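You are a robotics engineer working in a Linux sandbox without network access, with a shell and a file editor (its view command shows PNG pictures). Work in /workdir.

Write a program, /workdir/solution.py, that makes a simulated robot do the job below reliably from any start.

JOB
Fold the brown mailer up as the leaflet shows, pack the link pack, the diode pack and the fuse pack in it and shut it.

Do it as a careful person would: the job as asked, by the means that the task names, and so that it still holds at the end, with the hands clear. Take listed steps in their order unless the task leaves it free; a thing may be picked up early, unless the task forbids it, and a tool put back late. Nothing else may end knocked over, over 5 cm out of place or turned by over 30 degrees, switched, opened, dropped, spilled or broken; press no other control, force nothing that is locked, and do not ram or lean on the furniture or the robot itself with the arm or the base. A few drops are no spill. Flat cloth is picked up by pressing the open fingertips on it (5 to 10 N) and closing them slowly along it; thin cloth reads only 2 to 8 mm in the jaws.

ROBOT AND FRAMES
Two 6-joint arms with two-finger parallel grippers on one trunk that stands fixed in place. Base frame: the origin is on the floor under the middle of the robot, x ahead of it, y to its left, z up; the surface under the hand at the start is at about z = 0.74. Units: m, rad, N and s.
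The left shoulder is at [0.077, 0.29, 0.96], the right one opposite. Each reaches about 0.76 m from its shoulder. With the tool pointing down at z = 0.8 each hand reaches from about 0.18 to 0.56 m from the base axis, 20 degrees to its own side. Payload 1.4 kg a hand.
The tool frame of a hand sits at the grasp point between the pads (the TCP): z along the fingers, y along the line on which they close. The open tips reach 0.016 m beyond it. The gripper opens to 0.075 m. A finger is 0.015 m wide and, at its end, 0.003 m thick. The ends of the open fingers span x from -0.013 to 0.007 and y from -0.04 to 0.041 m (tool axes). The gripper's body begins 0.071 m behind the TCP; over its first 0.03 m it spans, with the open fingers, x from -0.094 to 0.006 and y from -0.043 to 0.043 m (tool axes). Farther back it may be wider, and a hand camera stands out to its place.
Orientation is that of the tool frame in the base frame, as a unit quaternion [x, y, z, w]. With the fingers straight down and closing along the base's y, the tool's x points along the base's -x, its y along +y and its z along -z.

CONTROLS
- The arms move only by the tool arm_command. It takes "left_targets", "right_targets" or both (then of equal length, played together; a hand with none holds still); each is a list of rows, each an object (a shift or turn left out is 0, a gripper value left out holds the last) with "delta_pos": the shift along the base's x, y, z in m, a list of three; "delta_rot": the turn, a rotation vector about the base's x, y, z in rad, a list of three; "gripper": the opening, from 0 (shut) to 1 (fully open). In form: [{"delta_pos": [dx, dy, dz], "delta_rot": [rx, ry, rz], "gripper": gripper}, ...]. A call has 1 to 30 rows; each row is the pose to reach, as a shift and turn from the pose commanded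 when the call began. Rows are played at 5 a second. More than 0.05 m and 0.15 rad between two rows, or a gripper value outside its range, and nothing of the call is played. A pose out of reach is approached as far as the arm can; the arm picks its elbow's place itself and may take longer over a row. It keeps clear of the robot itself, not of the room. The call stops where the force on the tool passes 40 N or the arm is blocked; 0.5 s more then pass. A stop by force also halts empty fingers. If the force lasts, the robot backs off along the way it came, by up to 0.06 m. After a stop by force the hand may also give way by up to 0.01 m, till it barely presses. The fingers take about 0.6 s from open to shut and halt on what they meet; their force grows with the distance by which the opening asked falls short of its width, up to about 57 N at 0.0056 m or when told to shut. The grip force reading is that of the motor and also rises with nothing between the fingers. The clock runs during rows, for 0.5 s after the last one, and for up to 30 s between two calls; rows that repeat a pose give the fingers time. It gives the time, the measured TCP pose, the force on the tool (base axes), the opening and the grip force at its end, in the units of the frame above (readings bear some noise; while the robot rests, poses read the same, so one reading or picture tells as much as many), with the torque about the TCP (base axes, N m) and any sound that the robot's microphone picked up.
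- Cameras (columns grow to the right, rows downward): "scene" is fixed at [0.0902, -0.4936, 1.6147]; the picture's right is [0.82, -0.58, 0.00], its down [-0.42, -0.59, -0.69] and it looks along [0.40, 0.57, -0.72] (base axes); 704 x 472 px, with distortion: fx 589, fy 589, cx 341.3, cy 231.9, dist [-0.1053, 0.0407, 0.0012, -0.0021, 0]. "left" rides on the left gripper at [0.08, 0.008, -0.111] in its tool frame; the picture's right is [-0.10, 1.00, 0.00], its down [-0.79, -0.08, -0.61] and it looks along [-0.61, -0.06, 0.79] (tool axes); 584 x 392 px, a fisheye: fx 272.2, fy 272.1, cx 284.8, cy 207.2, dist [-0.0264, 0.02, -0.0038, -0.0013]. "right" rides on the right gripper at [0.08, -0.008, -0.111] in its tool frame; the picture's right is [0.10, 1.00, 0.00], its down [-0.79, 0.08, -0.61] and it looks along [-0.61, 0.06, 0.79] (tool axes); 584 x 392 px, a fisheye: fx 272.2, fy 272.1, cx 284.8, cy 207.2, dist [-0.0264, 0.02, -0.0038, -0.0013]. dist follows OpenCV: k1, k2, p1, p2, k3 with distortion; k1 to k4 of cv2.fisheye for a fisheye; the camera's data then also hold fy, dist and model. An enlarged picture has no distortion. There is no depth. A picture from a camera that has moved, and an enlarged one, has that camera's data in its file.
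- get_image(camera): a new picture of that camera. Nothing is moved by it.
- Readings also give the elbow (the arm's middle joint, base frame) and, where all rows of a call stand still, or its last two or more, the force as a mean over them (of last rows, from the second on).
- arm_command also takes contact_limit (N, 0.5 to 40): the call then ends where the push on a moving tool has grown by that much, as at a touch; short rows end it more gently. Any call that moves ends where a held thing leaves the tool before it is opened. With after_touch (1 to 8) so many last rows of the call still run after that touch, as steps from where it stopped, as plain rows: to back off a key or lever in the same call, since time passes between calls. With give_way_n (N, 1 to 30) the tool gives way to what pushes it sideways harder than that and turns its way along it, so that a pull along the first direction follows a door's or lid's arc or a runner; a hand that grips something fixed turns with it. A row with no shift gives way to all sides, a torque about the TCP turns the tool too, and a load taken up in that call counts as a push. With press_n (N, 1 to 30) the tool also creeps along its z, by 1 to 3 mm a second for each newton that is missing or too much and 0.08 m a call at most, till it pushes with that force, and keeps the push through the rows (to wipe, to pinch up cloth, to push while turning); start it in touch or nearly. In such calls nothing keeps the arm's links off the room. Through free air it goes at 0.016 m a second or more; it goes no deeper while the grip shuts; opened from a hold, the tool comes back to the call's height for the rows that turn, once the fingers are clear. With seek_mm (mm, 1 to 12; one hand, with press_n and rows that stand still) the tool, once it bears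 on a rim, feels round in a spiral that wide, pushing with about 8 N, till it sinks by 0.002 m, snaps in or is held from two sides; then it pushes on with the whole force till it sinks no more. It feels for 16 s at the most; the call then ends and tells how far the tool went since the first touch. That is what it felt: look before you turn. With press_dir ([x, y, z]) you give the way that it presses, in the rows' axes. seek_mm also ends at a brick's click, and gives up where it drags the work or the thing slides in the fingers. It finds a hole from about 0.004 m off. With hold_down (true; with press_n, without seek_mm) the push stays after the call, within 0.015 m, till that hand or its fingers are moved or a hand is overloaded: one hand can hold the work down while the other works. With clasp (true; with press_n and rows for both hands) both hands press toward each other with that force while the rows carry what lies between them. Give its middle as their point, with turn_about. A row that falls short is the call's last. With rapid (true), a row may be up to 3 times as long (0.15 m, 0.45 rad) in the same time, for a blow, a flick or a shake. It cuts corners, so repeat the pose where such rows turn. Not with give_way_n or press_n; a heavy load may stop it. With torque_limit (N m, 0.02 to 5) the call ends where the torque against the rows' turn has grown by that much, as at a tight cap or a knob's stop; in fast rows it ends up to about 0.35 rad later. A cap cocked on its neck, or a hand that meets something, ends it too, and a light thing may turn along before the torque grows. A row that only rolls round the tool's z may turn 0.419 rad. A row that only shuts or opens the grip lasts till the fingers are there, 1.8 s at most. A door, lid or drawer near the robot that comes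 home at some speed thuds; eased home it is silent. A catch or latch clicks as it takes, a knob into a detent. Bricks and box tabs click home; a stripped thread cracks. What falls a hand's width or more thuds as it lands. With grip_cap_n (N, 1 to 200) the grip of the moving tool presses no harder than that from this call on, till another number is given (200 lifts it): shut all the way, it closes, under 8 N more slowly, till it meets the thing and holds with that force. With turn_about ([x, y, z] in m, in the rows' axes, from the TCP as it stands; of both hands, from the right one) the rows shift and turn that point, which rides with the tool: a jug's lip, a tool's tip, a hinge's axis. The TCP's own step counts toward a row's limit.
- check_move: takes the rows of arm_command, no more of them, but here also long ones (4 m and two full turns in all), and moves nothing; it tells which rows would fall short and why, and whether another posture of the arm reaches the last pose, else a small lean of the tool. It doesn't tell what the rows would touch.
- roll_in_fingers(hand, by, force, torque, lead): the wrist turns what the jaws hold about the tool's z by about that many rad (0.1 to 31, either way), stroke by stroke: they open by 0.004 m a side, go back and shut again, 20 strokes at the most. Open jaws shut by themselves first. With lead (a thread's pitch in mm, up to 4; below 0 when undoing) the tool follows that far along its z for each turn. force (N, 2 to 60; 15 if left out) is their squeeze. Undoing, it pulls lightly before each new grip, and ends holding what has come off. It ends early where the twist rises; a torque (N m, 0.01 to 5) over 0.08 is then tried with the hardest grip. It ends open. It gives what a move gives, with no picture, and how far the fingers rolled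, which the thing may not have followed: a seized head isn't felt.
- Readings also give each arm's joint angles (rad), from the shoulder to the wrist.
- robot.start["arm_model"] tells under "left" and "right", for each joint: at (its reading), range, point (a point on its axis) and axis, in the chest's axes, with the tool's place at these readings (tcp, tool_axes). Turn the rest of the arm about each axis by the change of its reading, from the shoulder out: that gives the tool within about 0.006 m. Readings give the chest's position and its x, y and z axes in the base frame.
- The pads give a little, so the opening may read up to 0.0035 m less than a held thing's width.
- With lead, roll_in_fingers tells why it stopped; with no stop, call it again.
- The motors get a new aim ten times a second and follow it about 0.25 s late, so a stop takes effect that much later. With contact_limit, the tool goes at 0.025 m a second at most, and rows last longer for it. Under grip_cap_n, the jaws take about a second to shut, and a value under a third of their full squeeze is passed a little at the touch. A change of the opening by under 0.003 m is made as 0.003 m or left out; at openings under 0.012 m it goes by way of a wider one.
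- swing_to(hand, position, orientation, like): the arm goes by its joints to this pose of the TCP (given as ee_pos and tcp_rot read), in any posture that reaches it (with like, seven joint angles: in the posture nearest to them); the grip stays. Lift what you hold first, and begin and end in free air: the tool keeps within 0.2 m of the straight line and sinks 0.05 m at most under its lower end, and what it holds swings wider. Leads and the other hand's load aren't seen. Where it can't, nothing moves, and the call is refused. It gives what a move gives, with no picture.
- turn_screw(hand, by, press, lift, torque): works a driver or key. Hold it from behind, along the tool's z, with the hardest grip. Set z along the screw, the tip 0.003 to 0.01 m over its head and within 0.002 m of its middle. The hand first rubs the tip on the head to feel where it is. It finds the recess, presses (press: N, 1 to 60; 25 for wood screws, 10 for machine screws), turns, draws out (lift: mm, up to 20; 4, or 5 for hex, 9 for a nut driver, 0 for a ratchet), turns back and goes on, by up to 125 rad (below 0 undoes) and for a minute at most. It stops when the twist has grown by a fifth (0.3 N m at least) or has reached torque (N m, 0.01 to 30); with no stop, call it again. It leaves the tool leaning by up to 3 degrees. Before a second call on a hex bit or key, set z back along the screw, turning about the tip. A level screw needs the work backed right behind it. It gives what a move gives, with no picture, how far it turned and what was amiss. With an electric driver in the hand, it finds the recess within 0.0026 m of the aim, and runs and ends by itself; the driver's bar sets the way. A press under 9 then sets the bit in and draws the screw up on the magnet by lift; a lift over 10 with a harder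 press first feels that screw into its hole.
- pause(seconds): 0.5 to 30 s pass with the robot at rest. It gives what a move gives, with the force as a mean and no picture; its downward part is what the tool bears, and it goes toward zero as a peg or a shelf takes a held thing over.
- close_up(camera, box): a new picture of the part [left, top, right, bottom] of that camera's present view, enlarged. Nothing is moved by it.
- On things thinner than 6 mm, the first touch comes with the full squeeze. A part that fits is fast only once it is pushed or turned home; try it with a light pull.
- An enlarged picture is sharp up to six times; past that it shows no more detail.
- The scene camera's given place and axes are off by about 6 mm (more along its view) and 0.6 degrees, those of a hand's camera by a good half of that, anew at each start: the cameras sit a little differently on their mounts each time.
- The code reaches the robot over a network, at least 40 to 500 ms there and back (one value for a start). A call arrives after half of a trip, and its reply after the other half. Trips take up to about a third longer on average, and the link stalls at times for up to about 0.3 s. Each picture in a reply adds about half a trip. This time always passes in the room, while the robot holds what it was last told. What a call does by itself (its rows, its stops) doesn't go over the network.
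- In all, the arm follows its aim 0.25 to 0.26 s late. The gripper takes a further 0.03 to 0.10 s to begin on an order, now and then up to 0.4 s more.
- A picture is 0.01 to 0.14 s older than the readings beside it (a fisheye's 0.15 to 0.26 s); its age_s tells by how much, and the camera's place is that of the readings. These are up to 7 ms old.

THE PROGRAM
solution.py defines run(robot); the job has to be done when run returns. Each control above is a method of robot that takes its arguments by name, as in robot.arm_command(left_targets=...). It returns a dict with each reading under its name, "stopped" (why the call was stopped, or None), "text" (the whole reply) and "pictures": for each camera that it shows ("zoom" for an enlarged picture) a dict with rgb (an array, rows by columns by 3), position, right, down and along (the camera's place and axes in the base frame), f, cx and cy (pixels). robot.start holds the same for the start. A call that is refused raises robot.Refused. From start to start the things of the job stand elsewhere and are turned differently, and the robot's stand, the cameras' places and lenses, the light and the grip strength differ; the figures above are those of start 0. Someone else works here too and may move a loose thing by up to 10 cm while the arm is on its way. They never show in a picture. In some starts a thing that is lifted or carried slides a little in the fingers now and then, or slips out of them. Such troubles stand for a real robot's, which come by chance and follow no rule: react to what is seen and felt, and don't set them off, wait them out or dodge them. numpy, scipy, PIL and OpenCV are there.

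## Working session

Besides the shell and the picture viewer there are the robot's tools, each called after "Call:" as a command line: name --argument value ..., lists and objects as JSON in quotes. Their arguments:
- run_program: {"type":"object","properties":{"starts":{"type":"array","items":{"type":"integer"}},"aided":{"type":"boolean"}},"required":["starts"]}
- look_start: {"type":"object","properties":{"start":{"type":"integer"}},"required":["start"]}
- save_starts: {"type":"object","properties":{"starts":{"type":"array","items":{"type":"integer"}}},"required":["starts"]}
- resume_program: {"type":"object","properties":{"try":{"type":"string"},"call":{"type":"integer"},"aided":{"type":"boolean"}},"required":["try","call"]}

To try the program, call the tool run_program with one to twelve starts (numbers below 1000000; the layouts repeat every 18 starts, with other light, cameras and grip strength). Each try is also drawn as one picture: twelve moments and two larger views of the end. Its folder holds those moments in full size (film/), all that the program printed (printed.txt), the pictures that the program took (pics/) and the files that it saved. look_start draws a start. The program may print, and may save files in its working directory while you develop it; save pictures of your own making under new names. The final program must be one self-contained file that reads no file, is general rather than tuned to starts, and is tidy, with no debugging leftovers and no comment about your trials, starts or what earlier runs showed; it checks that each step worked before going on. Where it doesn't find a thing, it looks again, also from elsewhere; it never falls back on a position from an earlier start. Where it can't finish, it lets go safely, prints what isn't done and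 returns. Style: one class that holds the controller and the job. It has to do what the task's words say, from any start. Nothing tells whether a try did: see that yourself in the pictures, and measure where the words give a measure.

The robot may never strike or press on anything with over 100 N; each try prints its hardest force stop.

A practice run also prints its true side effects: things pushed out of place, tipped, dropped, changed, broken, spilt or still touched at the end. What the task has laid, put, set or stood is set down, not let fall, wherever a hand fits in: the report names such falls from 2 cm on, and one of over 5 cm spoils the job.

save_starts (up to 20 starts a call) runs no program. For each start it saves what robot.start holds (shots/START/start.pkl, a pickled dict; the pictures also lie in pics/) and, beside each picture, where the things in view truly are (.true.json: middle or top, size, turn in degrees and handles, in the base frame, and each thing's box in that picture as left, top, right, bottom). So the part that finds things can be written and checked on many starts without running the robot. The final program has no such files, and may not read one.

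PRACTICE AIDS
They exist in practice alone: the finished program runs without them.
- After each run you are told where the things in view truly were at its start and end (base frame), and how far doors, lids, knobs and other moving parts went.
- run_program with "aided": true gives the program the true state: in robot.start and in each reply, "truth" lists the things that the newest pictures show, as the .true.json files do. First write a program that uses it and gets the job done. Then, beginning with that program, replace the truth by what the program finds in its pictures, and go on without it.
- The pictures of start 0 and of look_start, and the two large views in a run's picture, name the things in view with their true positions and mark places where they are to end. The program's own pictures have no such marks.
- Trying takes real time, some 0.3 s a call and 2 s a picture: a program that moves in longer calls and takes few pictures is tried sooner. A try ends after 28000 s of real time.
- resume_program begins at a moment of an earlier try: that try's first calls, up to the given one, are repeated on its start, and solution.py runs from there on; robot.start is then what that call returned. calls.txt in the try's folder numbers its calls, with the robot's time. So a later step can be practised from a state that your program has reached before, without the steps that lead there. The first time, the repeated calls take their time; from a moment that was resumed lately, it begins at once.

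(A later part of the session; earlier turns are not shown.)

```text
truly, at the end (base frame, m): brown mailer middle [0.329, 0.083, 0.742], turned -90.0 degrees; link pack middle [0.414, -0.219, 0.748], turned 27.0 degrees; brown mailer inside top [0.333, 0.083, 0.743], turned -90.0 degrees; diode pack middle [0.676, -0.19, 0.748], turned 33.0 degrees; fuse pack middle [0.563, 0.372, 0.748], turned 45.0 degrees; brown mailer right inner wall middle [0.329, -0.122, 0.753], turned to 20.4 degrees (shut 90.0, open 0.0); brown mailer left inner wall middle [0.329, 0.288, 0.753], turned to 20.5 degrees (shut 90.0, open 0.0); brown mailer right wall top middle [0.329, -0.089, 0.742], turned to 0.0 degrees (shut 90.0, open 0.0); brown mailer left wall top middle [0.329, 0.255, 0.742], turned to -0.1 degrees (shut 90.0, open 0.0); brown mailer right outer wall middle [0.329, -0.053, 0.742], turned to 0.4 degrees (shut 90.0, open 0.0); brown mailer right front ear middle [0.241, -0.042, 0.743], turned to 0.5 degrees (shut 90.0, open 0.0); brown mailer left front ear middle [0.241, 0.208, 0.743], turned to 0.3 degrees (shut 90.0, open 0.0); brown mailer left outer wall middle [0.329, 0.219, 0.742], turned to 0.0 degrees (shut 90.0, open 0.0); four-stud strip middle [0.28, -0.25, 0.745], turned -3.0 degrees; brown mailer right back ear middle [0.417, -0.042, 0.742], turned to 0.1 degrees (shut 90.0, open 0.0); brown mailer left back ear middle [0.417, 0.208, 0.742], turned to 0.0 degrees (shut 90.0, open 0.0)
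truly, parts that move: brown mailer front wall turns from 90 (shut) to 0 (open) degrees: 0 at the start, 0 to 6.2 on the way, 2.2 at the end; brown mailer right inner wall turns from 90 (shut) to 0 (open) degrees: 0 at the start, 0 to 49.1 on the way, 20.4 at the end; brown mailer left outer wall turns from 90 (shut) to 0 (open) degrees: -0 at the start, -0.1 to 0.1 on the way, 0 at the end; brown mailer right wall top turns from 90 (shut) to 0 (open) degrees: 0 at the start, -0.4 to 0.9 on the way, 0 at the end; brown mailer back wall turns from 90 (shut) to 0 (open) degrees: -0 at the start, -0.1 to -0 on the way, -0.1 at the end; brown mailer left front ear turns from 90 (shut) to 0 (open) degrees: -0 at the start, -0 to 0.3 on the way, 0.3 at the end; brown mailer right outer wall turns from 90 (shut) to 0 (open) degrees: -0 at the start, -0.1 to 0.5 on the way, 0.4 at the end; brown mailer right back ear turns from 90 (shut) to 0 (open) degrees: 0 at the start, -0.1 to 0.1 on the way, 0.1 at the end
Setback: the front did not stay folded
Setback: the front did not stay folded
Setback: the front did not stay folded
Setback: the front did not stay folded
Stopped: the front did not stay folded. Not done: lift the front wall, raise the front wall, raise the back wall, fold the right back ear, fold the right front ear, fold the left back ear, fold the left front ear, roll in the left side, roll in the right side, pack the link pack, pack the diode pack, pack the fuse pack, fold the tuck flap, fold the right wing, fold the left wing, shut the lid

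start 150: the program ran to its end; ended at 896 s after 399 calls; force stops 0; side effects: none; picture: runs/084_start150/film.png
truly, at the start (base frame, m): brown mailer middle [0.436, 0.152, 0.741], turned -88.0 degrees; link pack middle [0.569, -0.149, 0.748], turned 9.0 degrees; brown mailer inside top [0.44, 0.152, 0.743], turned -88.0 degrees; diode pack middle [0.621, -0.052, 0.748], turned -139.0 degrees; fuse pack middle [0.551, 0.445, 0.748], turned -116.0 degrees; brown mailer left front ear middle [0.344, 0.274, 0.741], turned to -0.0 degrees (shut 90.0, open 0.0); two-stud strip middle [0.36, -0.305, 0.745], turned -5.0 degrees; brown mailer front wall middle [0.347, 0.149, 0.741], turned to 0.0 degrees (shut 90.0, open 0.0); beige fuse middle [0.415, -0.615, 0.745], turned -2.0 degrees; orange riser middle [0.45, -0.3, 0.745], turned -86.0 degrees; brown mailer left outer wall middle [0.431, 0.287, 0.741], turned to -0.0 degrees (shut 90.0, open 0.0); brown mailer left wall top middle [0.43, 0.323, 0.741], turned to 0.0 degrees (shut 90.0, open 0.0); three-stud strip middle [0.4, -0.25, 0.745], turned 1.0 degrees; brown mailer left inner wall middle [0.429, 0.359, 0.741], turned to 0.0 degrees (shut 90.0, open 0.0); blue switch middle [0.407, -0.67, 0.753], slid to 0.0 (shut 0.0, open 0.006); blue switch module middle [0.41, -0.67, 0.745], turned 3.0 degrees
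truly, at the end (base frame, m): brown mailer right wall top middle [0.39, -0.016, 0.806], turned to 90.4 degrees (shut 90.0, open 0.0); brown mailer left wall top middle [0.388, 0.184, 0.807], turned to 88.8 degrees (shut 90.0, open 0.0); brown mailer right outer wall middle [0.39, -0.019, 0.774], turned to 89.6 degrees (shut 90.0, open 0.0); brown mailer right lid wing middle [0.391, -0.008, 0.78], turned to 89.9 degrees (shut 90.0, open 0.0); brown mailer right inner wall middle [0.39, -0.012, 0.774], turned to 88.9 degrees (shut 90.0, open 0.0); four-stud strip middle [0.38, -0.2, 0.745], turned -3.0 degrees; brown mailer left outer wall middle [0.388, 0.188, 0.774], turned to 89.6 degrees (shut 90.0, open 0.0); brown mailer left inner wall middle [0.388, 0.181, 0.775], turned to 90.5 degrees (shut 90.0, open 0.0); brown mailer left lid wing middle [0.389, 0.175, 0.78], turned to 91.7 degrees (shut 90.0, open 0.0); three-stud strip middle [0.4, -0.25, 0.745], turned 1.0 degrees; brown mailer lid middle [0.389, 0.084, 0.804], turned to 91.2 degrees (shut 90.0, open 0.0); two-stud strip middle [0.36, -0.305, 0.745], turned -5.0 degrees; brown mailer front wall middle [0.332, 0.084, 0.774], turned to 89.3 degrees (shut 90.0, open 0.0); orange riser middle [0.45, -0.3, 0.745], turned -86.0 degrees; five-stud strip middle [0.559, -0.211, 0.745], turned -9.0 degrees; orange riser middle [0.54, -0.29, 0.745], turned -95.0 degrees
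truly, parts that move: brown mailer left front ear turns from 90 (shut) to 0 (open) degrees: -0 at the start, -22.6 to 149.3 on the way, 89.5 at the end; brown mailer front wall turns from 90 (shut) to 0 (open) degrees: 0 at the start, 0 to 144.7 on the way, 89.3 at the end; brown mailer left outer wall turns from 90 (shut) to 0 (open) degrees: -0 at the start, -0.1 to 90.4 on the way, 89.6 at the end; brown mailer left wall top turns from 90 (shut) to 0 (open) degrees: 0 at the start, -0.6 to 90.3 on the way, 88.8 at the end; brown mailer left inner wall turns from 90 (shut) to 0 (open) degrees: 0 at the start, 0 to 138.1 on the way, 90.5 at the end; blue switch slides from 0 (shut) to 6 (open) mm: 0 at the start, 0 to 0 on the way, 0 at the end; brown mailer right front ear turns from 90 (shut) to 0 (open) degrees: -0 at the start, -22.6 to 150.1 on the way, 89.5 at the end; brown mailer right inner wall turns from 90 (shut) to 0 (open) degrees: 0 at the start, 0 to 136.8 on the way, 88.9 at the end
Setback: the right inner did not stay folded

start 151: the program ran to its end; ended at 858 s after 398 calls; force stops 0; side effects: none; picture: runs/084_start151/film.png
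truly, at the start (base frame, m): brown mailer middle [0.43, 0.164, 0.741], turned -76.0 degrees; link pack middle [0.488, -0.142, 0.748], turned 161.0 degrees; brown mailer inside top [0.434, 0.165, 0.743], turned -76.0 degrees; diode pack middle [0.692, -0.064, 0.748], turned 170.0 degrees; fuse pack middle [0.656, 0.393, 0.748], turned -175.0 degrees; brown mailer left front ear middle [0.315, 0.264, 0.741], turned to -0.0 degrees (shut 90.0, open 0.0); brown mailer front wall middle [0.344, 0.142, 0.741], turned to 0.0 degrees (shut 90.0, open 0.0); brown mailer left outer wall middle [0.397, 0.296, 0.741], turned to -0.0 degrees (shut 90.0, open 0.0); brown mailer left wall top middle [0.388, 0.331, 0.741], turned to 0.0 degrees (shut 90.0, open 0.0); two-stud strip middle [0.41, -0.305, 0.745], turned -5.0 degrees; brown mailer left inner wall middle [0.38, 0.365, 0.741], turned to 0.0 degrees (shut 90.0, open 0.0); brown mailer left back ear middle [0.485, 0.307, 0.741], turned to 0.0 degrees (shut 90.0, open 0.0); brown mailer back wall middle [0.517, 0.186, 0.741], turned to -0.0 degrees (shut 90.0, open 0.0); beige fuse middle [0.465, -0.615, 0.745], turned -2.0 degrees; brown mailer right front ear middle [0.376, 0.021, 0.741], turned to -0.0 degrees (shut 90.0, open 0.0); orange riser middle [0.5, -0.3, 0.745], turned -86.0 degrees
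truly, at the end (base frame, m): brown mailer right wall top middle [0.396, -0.022, 0.807], turned to 83.0 degrees (shut 90.0, open 0.0); brown mailer left wall top middle [0.384, 0.178, 0.807], turned to 89.4 degrees (shut 90.0, open 0.0); brown mailer right outer wall middle [0.396, -0.026, 0.774], turned to 89.6 degrees (shut 90.0, open 0.0); brown mailer right inner wall middle [0.396, -0.018, 0.775], turned to 96.3 degrees (shut 90.0, open 0.0); brown mailer right lid wing middle [0.397, -0.013, 0.78], turned to 91.2 degrees (shut 90.0, open 0.0); brown mailer left outer wall middle [0.384, 0.181, 0.774], turned to 89.6 degrees (shut 90.0, open 0.0); brown mailer left inner wall middle [0.384, 0.174, 0.775], turned to 90.0 degrees (shut 90.0, open 0.0); brown mailer left lid wing middle [0.386, 0.168, 0.78], turned to 94.9 degrees (shut 90.0, open 0.0); four-stud strip middle [0.43, -0.2, 0.745], turned -3.0 degrees; three-stud strip middle [0.45, -0.25, 0.745], turned 1.0 degrees; brown mailer lid middle [0.39, 0.078, 0.804], turned to 91.3 degrees (shut 90.0, open 0.0); brown mailer front wall middle [0.333, 0.074, 0.774], turned to 89.3 degrees (shut 90.0, open 0.0); brown mailer tuck flap middle [0.336, 0.075, 0.773], turned to 88.3 degrees (shut 90.0, open 0.0); two-stud strip middle [0.41, -0.305, 0.745], turned -5.0 degrees; orange riser middle [0.5, -0.3, 0.745], turned -86.0 degrees; five-stud strip middle [0.596, -0.213, 0.745], turned -7.0 degrees
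truly, parts that move: brown mailer left front ear turns from 90 (shut) to 0 (open) degrees: -0 at the start, -25.1 to 149 on the way, 89.5 at the end; brown mailer front wall turns from 90 (shut) to 0 (open) degrees: 0 at the start, 0 to 145.6 on the way, 89.3 at the end; brown mailer left outer wall turns from 90 (shut) to 0 (open) degrees: -0 at the start, -0.1 to 90.4 on the way, 89.6 at the end; brown mailer left wall top turns from 90 (shut) to 0 (open) degrees: 0 at the start, 0 to 91 on the way, 89.4 at the end; brown mailer left inner wall turns from 90 (shut) to 0 (open) degrees: 0 at the start, 0 to 137.4 on the way, 90 at the end; brown mailer left back ear turns from 90 (shut) to 0 (open) degrees: 0 at the start, 0 to 151.8 on the way, 89.5 at the end; brown mailer back wall turns from 90 (shut) to 0 (open) degrees: -0 at the start, -0.1 to 91.2 on the way, 91.2 at the end; brown mailer right front ear turns from 90 (shut) to 0 (open) degrees: -0 at the start, -25.1 to 150.4 on the way, 89.5 at the end

start 152: the program ran to its end; ended at 818 s after 399 calls; force stops 0; side effects: none; picture: runs/084_start152/film.png
truly, at the start (base frame, m): brown mailer middle [0.271, 0.025, 0.741], turned -75.0 degrees; link pack middle [0.402, -0.242, 0.748], turned 46.0 degrees; brown mailer inside top [0.275, 0.026, 0.743], turned -75.0 degrees; diode pack middle [0.564, -0.249, 0.748], turned 40.0 degrees; fuse pack middle [0.508, 0.243, 0.748], turned 64.0 degrees; brown mailer right inner wall middle [0.323, -0.175, 0.741], turned to 0.0 degrees (shut 90.0, open 0.0); brown mailer right wall top middle [0.315, -0.141, 0.741], turned to 0.0 degrees (shut 90.0, open 0.0); brown mailer left back ear middle [0.324, 0.168, 0.741], turned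 to 0.0 degrees (shut 90.0, open 0.0); brown mailer back wall middle [0.357, 0.048, 0.741], turned to -0.0 degrees (shut 90.0, open 0.0); brown mailer right outer wall middle [0.305, -0.106, 0.741], turned to -0.0 degrees (shut 90.0, open 0.0); brown mailer left outer wall middle [0.237, 0.157, 0.741], turned to -0.0 degrees (shut 90.0, open 0.0); brown mailer right back ear middle [0.387, -0.074, 0.741], turned to 0.0 degrees (shut 90.0, open 0.0); brown mailer left lid wing middle [0.413, 0.182, 0.741], turned to 0.0 degrees (shut 90.0, open 0.0); brown mailer left wall top middle [0.228, 0.191, 0.741], turned to 0.0 degrees (shut 90.0, open 0.0); brown mailer lid middle [0.442, 0.07, 0.741], turned to -0.0 degrees (shut 90.0, open 0.0); brown mailer right front ear middle [0.218, -0.118, 0.741], turned to -0.0 degrees (shut 90.0, open 0.0)
truly, at the end (base frame, m): brown mailer right wall top middle [0.406, -0.054, 0.807], turned to 85.7 degrees (shut 90.0, open 0.0); brown mailer left wall top middle [0.39, 0.146, 0.807], turned to 89.1 degrees (shut 90.0, open 0.0); brown mailer right outer wall middle [0.406, -0.057, 0.774], turned to 89.6 degrees (shut 90.0, open 0.0); brown mailer left outer wall middle [0.39, 0.149, 0.774], turned to 89.6 degrees (shut 90.0, open 0.0); brown mailer right inner wall middle [0.406, -0.05, 0.775], turned to 93.6 degrees (shut 90.0, open 0.0); brown mailer right lid wing middle [0.406, -0.043, 0.78], turned to 95.2 degrees (shut 90.0, open 0.0); brown mailer left inner wall middle [0.391, 0.142, 0.775], turned to 90.2 degrees (shut 90.0, open 0.0); brown mailer left lid wing middle [0.392, 0.137, 0.78], turned to 92.5 degrees (shut 90.0, open 0.0); brown mailer lid middle [0.399, 0.046, 0.804], turned to 91.2 degrees (shut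 90.0, open 0.0); brown mailer front wall middle [0.342, 0.042, 0.774], turned to 89.2 degrees (shut 90.0, open 0.0); brown mailer tuck flap middle [0.345, 0.042, 0.773], turned to 88.4 degrees (shut 90.0, open 0.0); four-stud strip middle [0.28, -0.35, 0.745], turned -3.0 degrees; brown mailer back wall middle [0.454, 0.05, 0.774], turned to 91.2 degrees (shut 90.0, open 0.0); five-stud strip middle [0.45, -0.365, 0.745], turned 2.0 degrees; three-stud strip middle [0.3, -0.4, 0.745], turned 1.0 degrees; orange riser middle [0.35, -0.45, 0.745], turned -86.0 degrees
truly, parts that move: brown mailer right inner wall turns from 90 (shut) to 0 (open) degrees: 0 at the start, 0 to 137 on the way, 93.6 at the end; brown mailer right wall top turns from 90 (shut) to 0 (open) degrees: 0 at the start, -0.4 to 86.5 on the way, 85.7 at the end; brown mailer left back ear turns from 90 (shut) to 0 (open) degrees: 0 at the start, -0.1 to 151.2 on the way, 89.5 at the end; brown mailer back wall turns from 90 (shut) to 0 (open) degrees: -0 at the start, -0.1 to 91.2 on the way, 91.2 at the end; brown mailer right outer wall turns from 90 (shut) to 0 (open) degrees: -0 at the start, -0.1 to 90.5 on the way, 89.6 at the end; brown mailer left outer wall turns from 90 (shut) to 0 (open) degrees: -0 at the start, -0.1 to 90.4 on the way, 89.6 at the end; brown mailer right back ear turns from 90 (shut) to 0 (open) degrees: 0 at the start, -0.1 to 159.2 on the way, 89.5 at the end; brown mailer left lid wing turns from 90 (shut) to 0 (open) degrees: 0 at the start, -2.2 to 157.4 on the way, 92.5 at the end

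start 153: the program ran to its end; ended at 807 s after 405 calls; force stops 0; side effects: none; picture: runs/084_start153/film.png
truly, at the start (base frame, m): brown mailer middle [0.305, -0.007, 0.741], turned -77.0 degrees; link pack middle [0.496, -0.179, 0.748], turned -75.0 degrees; brown mailer inside top [0.309, -0.006, 0.743], turned -77.0 degrees; diode pack middle [0.628, -0.31, 0.748], turned 2.0 degrees; fuse pack middle [0.57, 0.209, 0.748], turned 96.0 degrees; brown mailer left outer wall middle [0.275, 0.125, 0.741], turned to -0.0 degrees (shut 90.0, open 0.0); brown mailer left front ear middle [0.192, 0.095, 0.741], turned to -0.0 degrees (shut 90.0, open 0.0); brown mailer left wall top middle [0.266, 0.16, 0.741], turned to 0.0 degrees (shut 90.0, open 0.0); brown mailer front wall middle [0.219, -0.027, 0.741], turned to -0.0 degrees (shut 90.0, open 0.0); brown mailer right front ear middle [0.248, -0.149, 0.741], turned to -0.0 degrees (shut 90.0, open 0.0); brown mailer left back ear middle [0.362, 0.135, 0.741], turned to 0.0 degrees (shut 90.0, open 0.0); brown mailer right wall top middle [0.344, -0.174, 0.741], turned to 0.0 degrees (shut 90.0, open 0.0); brown mailer right outer wall middle [0.336, -0.14, 0.741], turned to -0.0 degrees (shut 90.0, open 0.0); brown mailer left inner wall middle [0.259, 0.195, 0.741], turned to 0.0 degrees (shut 90.0, open 0.0); brown mailer back wall middle [0.392, 0.013, 0.741], turned to -0.0 degrees (shut 90.0, open 0.0); brown mailer right inner wall middle [0.352, -0.209, 0.741], turned to 0.0 degrees (shut 90.0, open 0.0)
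truly, at the end (base frame, m): brown mailer right wall top middle [0.384, -0.055, 0.807], turned to 83.3 degrees (shut 90.0, open 0.0); brown mailer left wall top middle [0.378, 0.145, 0.807], turned to 89.0 degrees (shut 90.0, open 0.0); brown mailer right outer wall middle [0.384, -0.058, 0.774], turned to 89.6 degrees (shut 90.0, open 0.0); brown mailer right inner wall middle [0.384, -0.051, 0.775], turned to 96.0 degrees (shut 90.0, open 0.0); brown mailer right lid wing middle [0.385, -0.046, 0.78], turned to 92.9 degrees (shut 90.0, open 0.0); brown mailer left outer wall middle [0.378, 0.149, 0.774], turned to 89.6 degrees (shut 90.0, open 0.0); brown mailer left lid wing middle [0.379, 0.136, 0.78], turned to 91.2 degrees (shut 90.0, open 0.0); brown mailer left inner wall middle [0.378, 0.141, 0.775], turned to 90.3 degrees (shut 90.0, open 0.0); brown mailer lid middle [0.381, 0.045, 0.804], turned to 91.1 degrees (shut 90.0, open 0.0); brown mailer front wall middle [0.324, 0.043, 0.774], turned to 89.2 degrees (shut 90.0, open 0.0); brown mailer tuck flap middle [0.327, 0.043, 0.773], turned to 88.5 degrees (shut 90.0, open 0.0); four-stud strip middle [0.33, -0.35, 0.745], turned -3.0 degrees; three-stud strip middle [0.35, -0.4, 0.745], turned 1.0 degrees; five-stud strip middle [0.5, -0.365, 0.745], turned 2.0 degrees; orange riser middle [0.4, -0.45, 0.745], turned -86.0 degrees; two-stud strip middle [0.31, -0.455, 0.745], turned -5.0 degrees
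truly, parts that move: brown mailer left outer wall turns from 90 (shut) to 0 (open) degrees: -0 at the start, -0.1 to 90.4 on the way, 89.6 at the end; brown mailer left front ear turns from 90 (shut) to 0 (open) degrees: -0 at the start, -27.9 to 150.1 on the way, 89.5 at the end; brown mailer left wall top turns from 90 (shut) to 0 (open) degrees: 0 at the start, -0.7 to 90 on the way, 89 at the end; brown mailer front wall turns from 90 (shut) to 0 (open) degrees: -0 at the start, -0 to 146.9 on the way, 89.2 at the end; brown mailer right front ear turns from 90 (shut) to 0 (open) degrees: -0 at the start, -27.9 to 150.1 on the way, 89.5 at the end; brown mailer left back ear turns from 90 (shut) to 0 (open) degrees: 0 at the start, -0.1 to 154.9 on the way, 89.5 at the end; brown mailer right wall top turns from 90 (shut) to 0 (open) degrees: 0 at the start, -0.8 to 84 on the way, 83.3 at the end; brown mailer right outer wall turns from 90 (shut) to 0 (open) degrees: -0 at the start, -0.1 to 90.5 on the way, 89.6 at the end

start 154: the program ran to its end; ended at 843 s after 411 calls; force stops 0; side effects: none; picture: runs/084_start154/film.png
truly, at the start (base frame, m): brown mailer middle [0.427, 0.051, 0.741], turned -66.0 degrees; link pack middle [0.385, -0.208, 0.748], turned -173.0 degrees; brown mailer inside top [0.431, 0.053, 0.743], turned -66.0 degrees; diode pack middle [0.512, -0.267, 0.748], turned 168.0 degrees; fuse pack middle [0.494, 0.328, 0.748], turned -160.0 degrees; brown mailer left wall top middle [0.357, 0.208, 0.741], turned to 0.0 degrees (shut 90.0, open 0.0); brown mailer left outer wall middle [0.371, 0.175, 0.741], turned to -0.0 degrees (shut 90.0, open 0.0); brown mailer left inner wall middle [0.342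, 0.24, 0.741], turned to 0.0 degrees (shut 90.0, open 0.0); brown mailer left front ear middle [0.296, 0.129, 0.741], turned to -0.0 degrees (shut 90.0, open 0.0); brown mailer left back ear middle [0.456, 0.201, 0.741], turned to 0.0 degrees (shut 90.0, open 0.0); brown mailer front wall middle [0.346, 0.015, 0.741], turned to 0.0 degrees (shut 90.0, open 0.0); brown mailer back wall middle [0.508, 0.087, 0.741], turned to -0.0 degrees (shut 90.0, open 0.0); brown mailer left lid wing middle [0.541, 0.229, 0.741], turned to 0.0 degrees (shut 90.0, open 0.0); brown mailer right front ear middle [0.398, -0.099, 0.741], turned to -0.0 degrees (shut 90.0, open 0.0); brown mailer lid middle [0.588, 0.123, 0.741], turned to -0.0 degrees (shut 90.0, open 0.0); brown mailer right outer wall middle [0.483, -0.073, 0.741], turned to -0.0 degrees (shut 90.0, open 0.0)
truly, at the end (base frame, m): brown mailer right wall top middle [0.394, -0.054, 0.807], turned to 89.6 degrees (shut 90.0, open 0.0); brown mailer left wall top middle [0.392, 0.147, 0.807], turned to 89.4 degrees (shut 90.0, open 0.0); brown mailer right outer wall middle [0.394, -0.057, 0.774], turned to 89.6 degrees (shut 90.0, open 0.0); brown mailer right lid wing middle [0.395, -0.046, 0.78], turned to 89.1 degrees (shut 90.0, open 0.0); brown mailer right inner wall middle [0.394, -0.05, 0.775], turned to 89.8 degrees (shut 90.0, open 0.0); brown mailer left outer wall middle [0.392, 0.15, 0.774], turned to 89.6 degrees (shut 90.0, open 0.0); brown mailer left lid wing middle [0.394, 0.139, 0.78], turned to 89.7 degrees (shut 90.0, open 0.0); brown mailer left inner wall middle [0.392, 0.143, 0.775], turned to 89.9 degrees (shut 90.0, open 0.0); brown mailer lid middle [0.393, 0.047, 0.804], turned to 91.3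 degrees (shut 90.0, open 0.0); brown mailer front wall middle [0.336, 0.046, 0.774], turned to 89.2 degrees (shut 90.0, open 0.0); brown mailer tuck flap middle [0.339, 0.046, 0.773], turned to 88.3 degrees (shut 90.0, open 0.0); four-stud strip middle [0.38, -0.35, 0.745], turned -3.0 degrees; brown mailer back wall middle [0.449, 0.047, 0.774], turned to 91.1 degrees (shut 90.0, open 0.0); three-stud strip middle [0.4, -0.4, 0.745], turned 1.0 degrees; five-stud strip middle [0.55, -0.365, 0.745], turned 2.0 degrees; two-stud strip middle [0.36, -0.455, 0.745], turned -5.0 degrees
truly, parts that move: brown mailer left wall top turns from 90 (shut) to 0 (open) degrees: 0 at the start, -0.2 to 91 on the way, 89.4 at the end; brown mailer left outer wall turns from 90 (shut) to 0 (open) degrees: -0 at the start, -0.1 to 90.4 on the way, 89.6 at the end; brown mailer left inner wall turns from 90 (shut) to 0 (open) degrees: 0 at the start, 0 to 134 on the way, 89.9 at the end; brown mailer left front ear turns from 90 (shut) to 0 (open) degrees: -0 at the start, -25.7 to 150.5 on the way, 89.5 at the end; brown mailer left back ear turns from 90 (shut) to 0 (open) degrees: 0 at the start, 0 to 154.9 on the way, 89.5 at the end; brown mailer front wall turns from 90 (shut) to 0 (open) degrees: 0 at the start, 0 to 145.8 on the way, 89.2 at the end; brown mailer back wall turns from 90 (shut) to 0 (open) degrees: -0 at the start, -0.1 to 91.3 on the way, 91.1 at the end; brown mailer left lid wing turns from 90 (shut) to 0 (open) degrees: 0 at the start, -1.4 to 153.2 on the way, 89.7 at the end

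start 155: the program ran to its end; ended at 934 s after 415 calls; force stops 0; side effects: none; picture: runs/084_start155/film.png
truly, at the start (base frame, m): brown mailer middle [0.438, 0.084, 0.741], turned -86.0 degrees; link pack middle [0.678, -0.249, 0.748], turned 169.0 degrees; brown mailer inside top [0.442, 0.084, 0.743], turned -86.0 degrees; diode pack middle [0.614, -0.136, 0.748], turned 16.0 degrees; fuse pack middle [0.699, 0.29, 0.748], turned -157.0 degrees; brown mailer front wall middle [0.35, 0.077, 0.741], turned to 0.0 degrees (shut 90.0, open 0.0); two-stud strip middle [0.41, -0.405, 0.745], turned -5.0 degrees; brown mailer left front ear middle [0.342, 0.202, 0.741], turned to -0.0 degrees (shut 90.0, open 0.0); brown mailer left outer wall middle [0.429, 0.219, 0.741], turned to -0.0 degrees (shut 90.0, open 0.0); three-stud strip middle [0.45, -0.35, 0.745], turned 1.0 degrees; orange riser middle [0.5, -0.4, 0.745], turned -86.0 degrees; brown mailer right front ear middle [0.36, -0.047, 0.741], turned to -0.0 degrees (shut 90.0, open 0.0); brown mailer left wall top middle [0.426, 0.255, 0.741], turned to 0.0 degrees (shut 90.0, open 0.0); four-stud strip middle [0.43, -0.3, 0.745], turned -3.0 degrees; brown mailer left inner wall middle [0.424, 0.29, 0.741], turned to 0.0 degrees (shut 90.0, open 0.0); brown mailer right outer wall middle [0.448, -0.052, 0.741], turned to -0.0 degrees (shut 90.0, open 0.0)
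truly, at the end (base frame, m): brown mailer left wall top middle [0.395, 0.146, 0.807], turned to 86.7 degrees (shut 90.0, open 0.0); brown mailer right wall top middle [0.406, -0.054, 0.807], turned to 89.8 degrees (shut 90.0, open 0.0); brown mailer left outer wall middle [0.394, 0.149, 0.774], turned to 89.6 degrees (shut 90.0, open 0.0); brown mailer right outer wall middle [0.406, -0.058, 0.774], turned to 89.6 degrees (shut 90.0, open 0.0); brown mailer left inner wall middle [0.395, 0.142, 0.775], turned to 92.7 degrees (shut 90.0, open 0.0); brown mailer left lid wing middle [0.396, 0.136, 0.78], turned to 94.6 degrees (shut 90.0, open 0.0); brown mailer right inner wall middle [0.406, -0.05, 0.775], turned to 89.5 degrees (shut 90.0, open 0.0); brown mailer right lid wing middle [0.407, -0.043, 0.78], turned to 97.0 degrees (shut 90.0, open 0.0); four-stud strip middle [0.43, -0.3, 0.745], turned -3.0 degrees; brown mailer lid middle [0.401, 0.046, 0.804], turned to 91.2 degrees (shut 90.0, open 0.0); brown mailer front wall middle [0.344, 0.042, 0.774], turned to 89.2 degrees (shut 90.0, open 0.0); brown mailer tuck flap middle [0.347, 0.043, 0.773], turned to 88.4 degrees (shut 90.0, open 0.0); three-stud strip middle [0.45, -0.35, 0.745], turned 1.0 degrees; two-stud strip middle [0.41, -0.405, 0.745], turned -5.0 degrees; orange riser middle [0.5, -0.4, 0.745], turned -86.0 degrees; five-stud strip middle [0.599, -0.323, 0.745], turned -11.0 degrees
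truly, parts that move: brown mailer front wall turns from 90 (shut) to 0 (open) degrees: 0 at the start, 0 to 144.8 on the way, 89.2 at the end; brown mailer left front ear turns from 90 (shut) to 0 (open) degrees: -0 at the start, -22.9 to 150.9 on the way, 89.5 at the end; brown mailer left outer wall turns from 90 (shut) to 0 (open) degrees: -0 at the start, -0.1 to 90.5 on the way, 89.6 at the end; brown mailer right front ear turns from 90 (shut) to 0 (open) degrees: -0 at the start, -22.9 to 150.5 on the way, 89.5 at the end; brown mailer left wall top turns from 90 (shut) to 0 (open) degrees: 0 at the start, -0.8 to 88 on the way, 86.7 at the end; brown mailer left inner wall turns from 90 (shut) to 0 (open) degrees: 0 at the start, 0 to 135.5 on the way, 92.7 at the end; brown mailer right outer wall turns from 90 (shut) to 0 (open) degrees: -0 at the start, -0.1 to 90.4 on the way, 89.6 at the end; brown mailer right inner wall turns from 90 (shut) to 0 (open) degrees: 0 at the start, 0 to 135.3 on the way, 89.5 at the end
```

View /workdir/runs/084_start149/film.png

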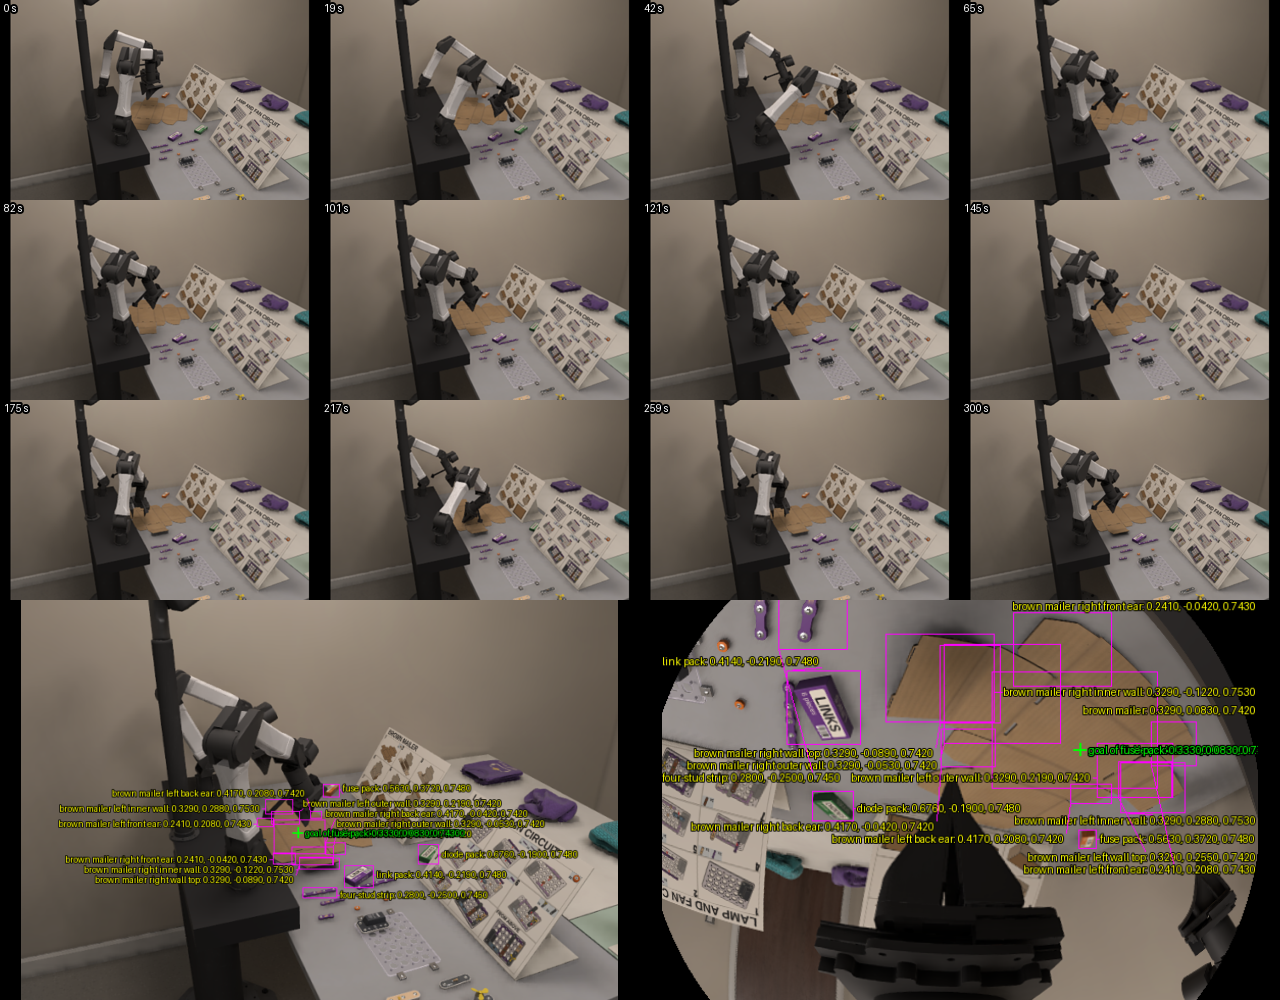

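```bash
cd /workdir; ls runs/084_start149; ls runs/084_start149/pics | wc -l; wc runs/084_start149/calls.txt; sed -n 95,125p runs/084_start149/calls.txt | cut -c1-260; cat dev/harness.py | head -120
```

```text
calls.txt
film
film.png
pics
printed.txt
solution.py
80
 155  620 3468 runs/084_start149/calls.txt
95 158.1 s arm_command
96 161.5 s arm_command
97 164.7 s arm_command
98 167.2 s arm_command
99 169.2 s arm_command
100 171.4 s arm_command
101 171.5 s get_image
102 174.8 s arm_command
103 176.1 s arm_command
104 177.9 s arm_command
105 179.3 s arm_command
106 180.7 s arm_command
107 185.2 s arm_command
108 188.7 s arm_command
109 191.9 s arm_command
110 195.1 s arm_command
111 197.2 s arm_command
112 199.5 s arm_command
113 199.6 s get_image
114 203.0 s arm_command
115 204.3 s arm_command
116 206.1 s arm_command
117 207.5 s arm_command
118 208.9 s arm_command
119 213.3 s arm_command
120 217.0 s arm_command
121 220.2 s arm_command
122 223.4 s arm_command
123 225.4 s arm_command
124 227.7 s arm_command
125 227.8 s get_image


# ======================================================================= development harness
import pickle, time, traceback, sys, base64, zlib
TRUE = {'front wall': 'front', 'back wall': 'back', 'lid': 'lid', 'tuck flap': 'tuck'}
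for _h in HANDS:
    TRUE.update({f'{_h} {a}': f'{_h} {b}' for a, b in {'front ear': 'front ear', 'back ear': 'back ear', 'outer wall': 'outer', 'wall top': 'top', 'inner wall': 'inner', 'lid wing': 'wing'}.items()})
ABBR = {c: (''.join(w[0] for w in c.split()) if ' ' in c else c) for c in CREASES}
LOG = open('log.txt', 'a')
def log(*a): print(*a, file=LOG, flush=True)
def mm(v): return '(' + ','.join(f'{1000 * x:.0f}' for x in v) + ')'
class Link:
    def __init__(s, robot):
        s.robot, s.n, s.truth, s.when, s.pic, s.tt, s.t = robot, 0, {}, {}, None, 0, 0; s.note(robot.start); s.start, s.Refused = robot.start, robot.Refused
    def note(s, r):
        s.t = r.get('t', s.t)
        for t in r.get('truth') or []: n = t['name'].replace('brown mailer ', ''); s.truth[n] = t; s.when[n] = s.n
    def __getattr__(s, k):
        f = getattr(s.robot, k)
        def call(**kw):
            s.n += 1; r = f(**kw); s.note(r)
            if k == 'arm_command':
                odd = [l for l in r['text'].split('\n') if not re.match(r"right joints|left joints|stops so far", l) and not re.match(r'(t|(left|right)_[a-z_ ]+|chest [a-z]+|heard|truth[a-z ]*):', l) and l.strip()]
                if odd or r['stopped']: log('  TEXT', s.n, r['stopped'] and r['stopped'][:90], [l[:200] for l in odd[:3]])
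            if k == 'get_image': s.pic = r['pictures'][kw['camera']]
            return r
        return call
class Dbg(Job):
    G = None; nv = 0; step = ''; depth = 0; flags = ()
    def angles(s, age=0): L = s.robot; return {c: L.truth[n]['now'] for n, c in TRUE.items() if n in L.truth and L.when[n] >= L.n - age}
    def raw_true(s): m = s.robot.truth['brown mailer']; return on_table(*m['centre'][:2], m['yaw'] + 90) @ pose([-.0012, 0, 0])
    def true_frame(s): return s.G @ s.raw_true()
    def aided(s): return 'brown mailer' in s.robot.truth and s.G is not None
    def state_text(s):
        if not s.aided(): return ''
        d = place_of(invert(s.mailer()) @ s.true_frame()); tilt = s.robot.truth['brown mailer'].get('tilt')
        moved = ''; seen = s.__dict__.setdefault('packseen', {})
        for n in PACKS:
            t = s.robot.truth.get(n)
            if t and n in seen and np.linalg.norm(np.subtract(t['centre'], seen[n])) > .003: moved += f" [{n[:4]}{mm(t['centre'])}{t['yaw']:.0f},{t.get('tilt')}]"
            if t and (n not in seen or moved): seen[n] = t['centre']
        return moved + f' box{mm(d[:2])}{d[2]:.0f}' + (f' tilt{tilt}' if tilt else '') + ' ' + ' '.join(f'{ABBR[c]}={a:.0f}' for c, a in s.angles().items() if abs(a) > .5)
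    def move(s, keys, *a, **k):
        f = sys._getframe(1)
        while f.f_code.co_name in ('travel', 'move'): f = f.f_back
        try: Job.move(s, keys, *a, **k); stop = ''
        except RuntimeError as e: stop = ' STOP ' + str(e)[:160]; raise
        finally:
            txt = ' '.join(f"{h[0].upper()}{mm(s.tip(h))}e{mm(s.tip(h) - apply(s.aimed(h), TIP))}g{1000 * s.gap(h):.1f}f{np.round(np.array(s.reading[h + '_contact_force']) @ s.own_axes(h)).astype(int).tolist()}".replace(' ', '') for h in keys)
            heard = re.search(r'heard: [^\n]*', s.reading['text'])
            log(f"  {s.robot.n} t{s.robot.t:.0f} {f.f_code.co_name} {txt}{s.state_text()}{' ' + heard[0] if heard else ''}{locals().get('stop', ' CRASH')}")
    def view(s, h):
        v = Job.view(s, h); s.nv += 1; v['n'] = s.nv; L = s.robot
        pickle.dump(dict({k: v[k] for k in ('hand', 'mount', 'joints', 'n')}, picture=L.pic, truth=dict(L.truth), angles=s.angles(10 ** 6), fresh=s.angles(), state=s.state.copy(), G=s.G, step=s.step, call=L.n,
                         arms={h: s.true_joints(h) for h in HANDS}, gaps={h: s.gap(h) for h in HANDS}), open(f'v{s.nv:03d}.pkl', 'wb'))
        return v
    def survey(s):
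        Job.survey(s)
        if 'brown mailer' in s.robot.truth: s.G = s.mailer() @ invert(s.raw_true())
        log('  survey', np.round(s.state[PLACE], 3), {n: p and np.round(p[:3], 3).tolist() for n, p in s.packs.items()})
        pickle.dump(dict(state=s.state, obstacles=s.obstacles, walls=s.walls, packs=s.packs, G=s.G), open('survey.pkl', 'wb'))
    def choose_site(s): Job.choose_site(s); log('  site', np.round(place_of(s.site), 3))
    def slide(s, name, *a):
        log('  slide', name, np.round(s.packs[name][:3], 3), a[0], np.round(a[2], 3)); Job.slide(s, name, *a); s.pack_text(name)
    def pack_text(s, name):
        t = s.robot.truth.get(name); p = s.packs[name]
        log('  pack', name, p and np.round(p[:3], 3), 'true', t and s.aided() and (np.round(apply(s.G, t['centre']), 3), t['yaw'], t.get('tilt'), mm(apply(invert(s.raw_true()), t['centre']))))
    def hover(s, hand, name, *a): T = Job.hover(s, hand, name, *a); s.pack_text(name); return T
    def carry(s, hand, name, *a): Job.carry(s, hand, name, *a); s.pack_text(name)
    def locate(s, views, expected, *a, **k):
        before = s.state.copy(); t0 = time.process_time(); err = None
        err = not Job.locate(s, views, expected, *a, **k)
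        pickle.dump(dict(views=[v['n'] for v in views], expected=expected, before=before, after=s.state.copy(), step=s.step), open(f'loc{views[0]["n"]:03d}.pkl', 'wb'))
        txt = f'  LOC v{views[0]["n"]} {np.round(s.state[PLACE], 3)} {time.process_time() - t0:.1f}s {s.agreement:.2f}' + (f' ERR {err}' if err else '')
        if s.aided():
            d = place_of(invert(s.mailer()) @ s.true_frame()); A = s.angles(len(views)); bad = np.hypot(*d[:2]) > .004 or abs(d[2]) > 1.6
            txt += f' off{mm(d[:2])}{d[2]:.1f}' + (' BAD' if bad else '') + ' ' + ' '.join(f'{ABBR[c]}={a:.0f}/{s.bend(c):.0f}' + '!' * int(abs(a - s.bend(c)) > 6) for c, a in A.items() if abs(a - s.bend(c)) > 3 or c in expected)
            if HELP:
                err = None
                if bad: s.state[PLACE] = place_of(s.true_frame())
                for c, a in A.items():
                    if abs(a - s.bend(c)) > 6: s.state[BENDS][CREASES.index(c)] = a
                s.frame = s.mailer()
        else: txt += ' ' + ' '.join(f'{ABBR[c]}={s.bend(c):.0f}' for c in CREASES if abs(s.bend(c)) > 3)
        log(txt)
        return not err
    def look(s, *hands, **k):
        Job.look(s, *hands, **k)
        if EXTRA:
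            for h in hands: EXTRA(s, h)
    def steps(s):
        return [(name, (i, name), *call) for i, (name, *call) in enumerate(Job.steps(s)) if FIRST <= i <= LAST]
    def persist(s, tag, *a):
        i, name = tag; s.step = name; L = s.robot; log(f'== {i} {name} call {L.n} t {L.t:.0f}')
        pickle.dump(dict(job={k: v for k, v in s.__dict__.items() if k != 'robot'} | {'reading': {k: v for k, v in s.reading.items() if k not in ('pictures', 'truth', 'arm_model')}}, link=(L.n, L.truth, L.when), i=i), open(f'state{i:02d}.pkl', 'wb'))
        Job.persist(s, *a)
    def recover(s, e): log('  RECOVER', sys.exc_info()[1]); Job.recover(s, e)
def run(robot):
    link = Link(robot)
    if STATE:
        j = Dbg.__new__(Dbg); j.__dict__.update(STATE['job']); j.robot = link; link.n, link.truth, link.when = STATE['link']
    else: j = Dbg(link)
    try: MAIN(j)
    except Exception: log(traceback.format_exc()); print(traceback.format_exc()[-600:])
    log('END', j.step, link.n, link.t, j.state_text()); print('END', j.step, link.n, round(link.t), j.state_text())
STATE, FIRST, LAST, HELP, EXTRA, MAIN = None, 0, 99, False, None, lambda j: j.run()
```

```bash
cd /workdir; f() { python3 dev/lg.py $1 $2 $3 | sed -e 's/\[[a-z]*([-0-9,]*)[-0-9,]*\] *//g' | cut -c1-200; }; f 083_start131 5 6 | head -40; grep -h "site" runs/08[23]_*/log.txt | tr '\n' ' '; grep -n "def off_deck" -A14 src/*.py
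```

```text
== 5 lift the front wall call 86 t 142
87 pinch_up R(-89,63,50)e(2,3,4)g75f[-3,4,1] box(-1,-1)-0
88 pinch_up R(-90,63,18)e(1,3,5)g75f[0,0,2]
89 pinch_up R(-89,67,6)e(1,7,0)g74f[-1,0,16]
90 pinch_up R(-89,69,3)e(1,2,1)g74f[1,-4,6]
91 pinch_up R(-87,71,2)e(0,3,1)g68f[-5,0,13]
92 pinch_up R(-89,70,5)e(-2,2,-1)g67f[-6,0,15] front=6
93 pinch_up R(-57,71,3)e(19,4,-24)g0.6f[-3,0,10] box(-1,-2)-0 front=10
94 pinch_up R(-84,67,70)e(2,-0,7)g75f[0,2,-3] box(2,-4)1
LOC v29 [ 0.337  0.09  -0.821] 0.2s 1.00 off(1,-1)0.0
99 pinch_up R(-92,62,49)e(-2,2,3)g74f[-3,6,1] box(1,-1)0
100 pinch_up R(-93,61,18)e(-3,1,4)g74f[1,0,3]
101 pinch_up R(-93,64,6)e(-2,4,-0)g74f[-1,1,15]
102 pinch_up R(-91,66,3)e(2,1,1)g74f[1,-5,6]
103 pinch_up R(-88,69,1)e(0,5,-0)g64f[-6,1,18] box(-0,-1)0
104 pinch_up R(-90,66,4)e(-2,2,-2)g63f[-5,2,16] front=15
105 pinch_up R(-79,65,23)e(-0,1,-3)g60f[-8,2,18] front=54
106 pinch_up R(-88,61,71)e(2,-3,7)g75f[0,1,-4] front=24
LOC v30 [ 0.338  0.089 -1.05 ] 0.3s 1.00 off(-1,0)0.2
== 6 raise the front wall call 110 t 198
111 raise_front R(-94,60,72)e(-0,4,2)g75f[-2,5,0] L(36,47,59)e(-4,2,-4)g22f[-4,1,0] box(-1,0)0
112 pin L(26,48,-2)e(-14,3,-5)g21f[-2,2,32]
113 raise_front R(-95,59,13)e(-1,3,3)g75f[0,0,3] box(-1,-1)0
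114 raise_front R(-8,53,51)e(2,-2,5)g45f[-7,2,2] front=120
115 raise_front R(4,53,41)e(3,-2,4)g44f[-7,4,6] front=136 lfe=-2 rfe=-2
116 raise_front R(7,54,34)e(-2,-1,7)g44f[-4,5,12] front=143 lfe=-15 rfe=-15
117 raise_front R(9,54,33)e(0,-1,6)g44f[-5,5,15] front=145 lfe=-22 rfe=-22
119 raise_front R(-56,74,110)e(4,-3,12)g44f[2,-5,0] front=88 lfe=-14 rfe=-14
120 unpin L(30,48,89)e(3,-1,2)g22f[0,-1,-4]
LOC v31 [ 0.338  0.089 -0.828] 0.5s 0.99 off(-1,-1)0.0 lfe=-14/-14 rfe=-14/-14
  site [0.36  0.065 0.   ]   site [0.34 0.09 0.  ]   site [0.38 0.09 0.  ]   site [0.352 0.045 0.   ]   site [0.376 0.055 0.   ]   site [0.38  0.045 0.   ]   site [0.38 0.06 0.  ]   site [0.376 0.055 0.   ]   site [0.38  0.055 0.   ]   site [0.34  0.085 0.   ]   site [0.376 0.055 0.   ]   site [0.368 0.055 0.   ]   site [0.34 0.05 0.  ]   site [0.364 0.09  0.   ]   site [0.376 0.055 0.   ]   site [0.352 0.05  0.   ]   site [0.34 0.09 0.  ]   site [0.34 0.09 0.  ]   site [0.38 0.09 0.  ]   site [0.376 0.055 0.   ]   site [0.376 0.055 0.   ]   site [0.38 0.06 0.  ]   site [0.376 0.055 0.   ]   site [0.372 0.055 0.   ] src/a_geometry.py:161:def off_deck(T, gap):
src/a_geometry.py-162-    """A pose, moved ahead as far as it takes to keep the fingers' roots off the robot's deck."""
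src/a_geometry.py-163-    roots = apply(T, [[x, side * (gap / 2 + .026), z] for x in (.007, -.094) for side in (1, -1) for z in (-.052, -.066)])
src/a_geometry.py-164-    return shifted(T, max(0, np.minimum(.1665 - roots[:, 0], .9 - roots[:, 2]).max()))
src/a_geometry.py-165-
src/a_geometry.py-166-
src/a_geometry.py-167-def finger_tip(side, gap):
src/a_geometry.py-168-    """The tip of one finger in the tool frame."""
src/a_geometry.py-169-    return TIP + side * gap / 2 * Y
src/a_geometry.py-170-
src/a_geometry.py-171-
src/a_geometry.py-172-def upright(point, yaw=0., lean_x=0., lean_y=0., at=TIP):
src/a_geometry.py-173-    """Tool pose with the tool point `at` on `point` and the fingers leaning toward x and y."""
src/a_geometry.py-174-    R = from_vector(np.array([lean_y, -lean_x, 0]) * DEG) @ turn(Z, yaw) @ DOWN
src/a_geometry.py-175-    return pose(point - R @ at, R)
```

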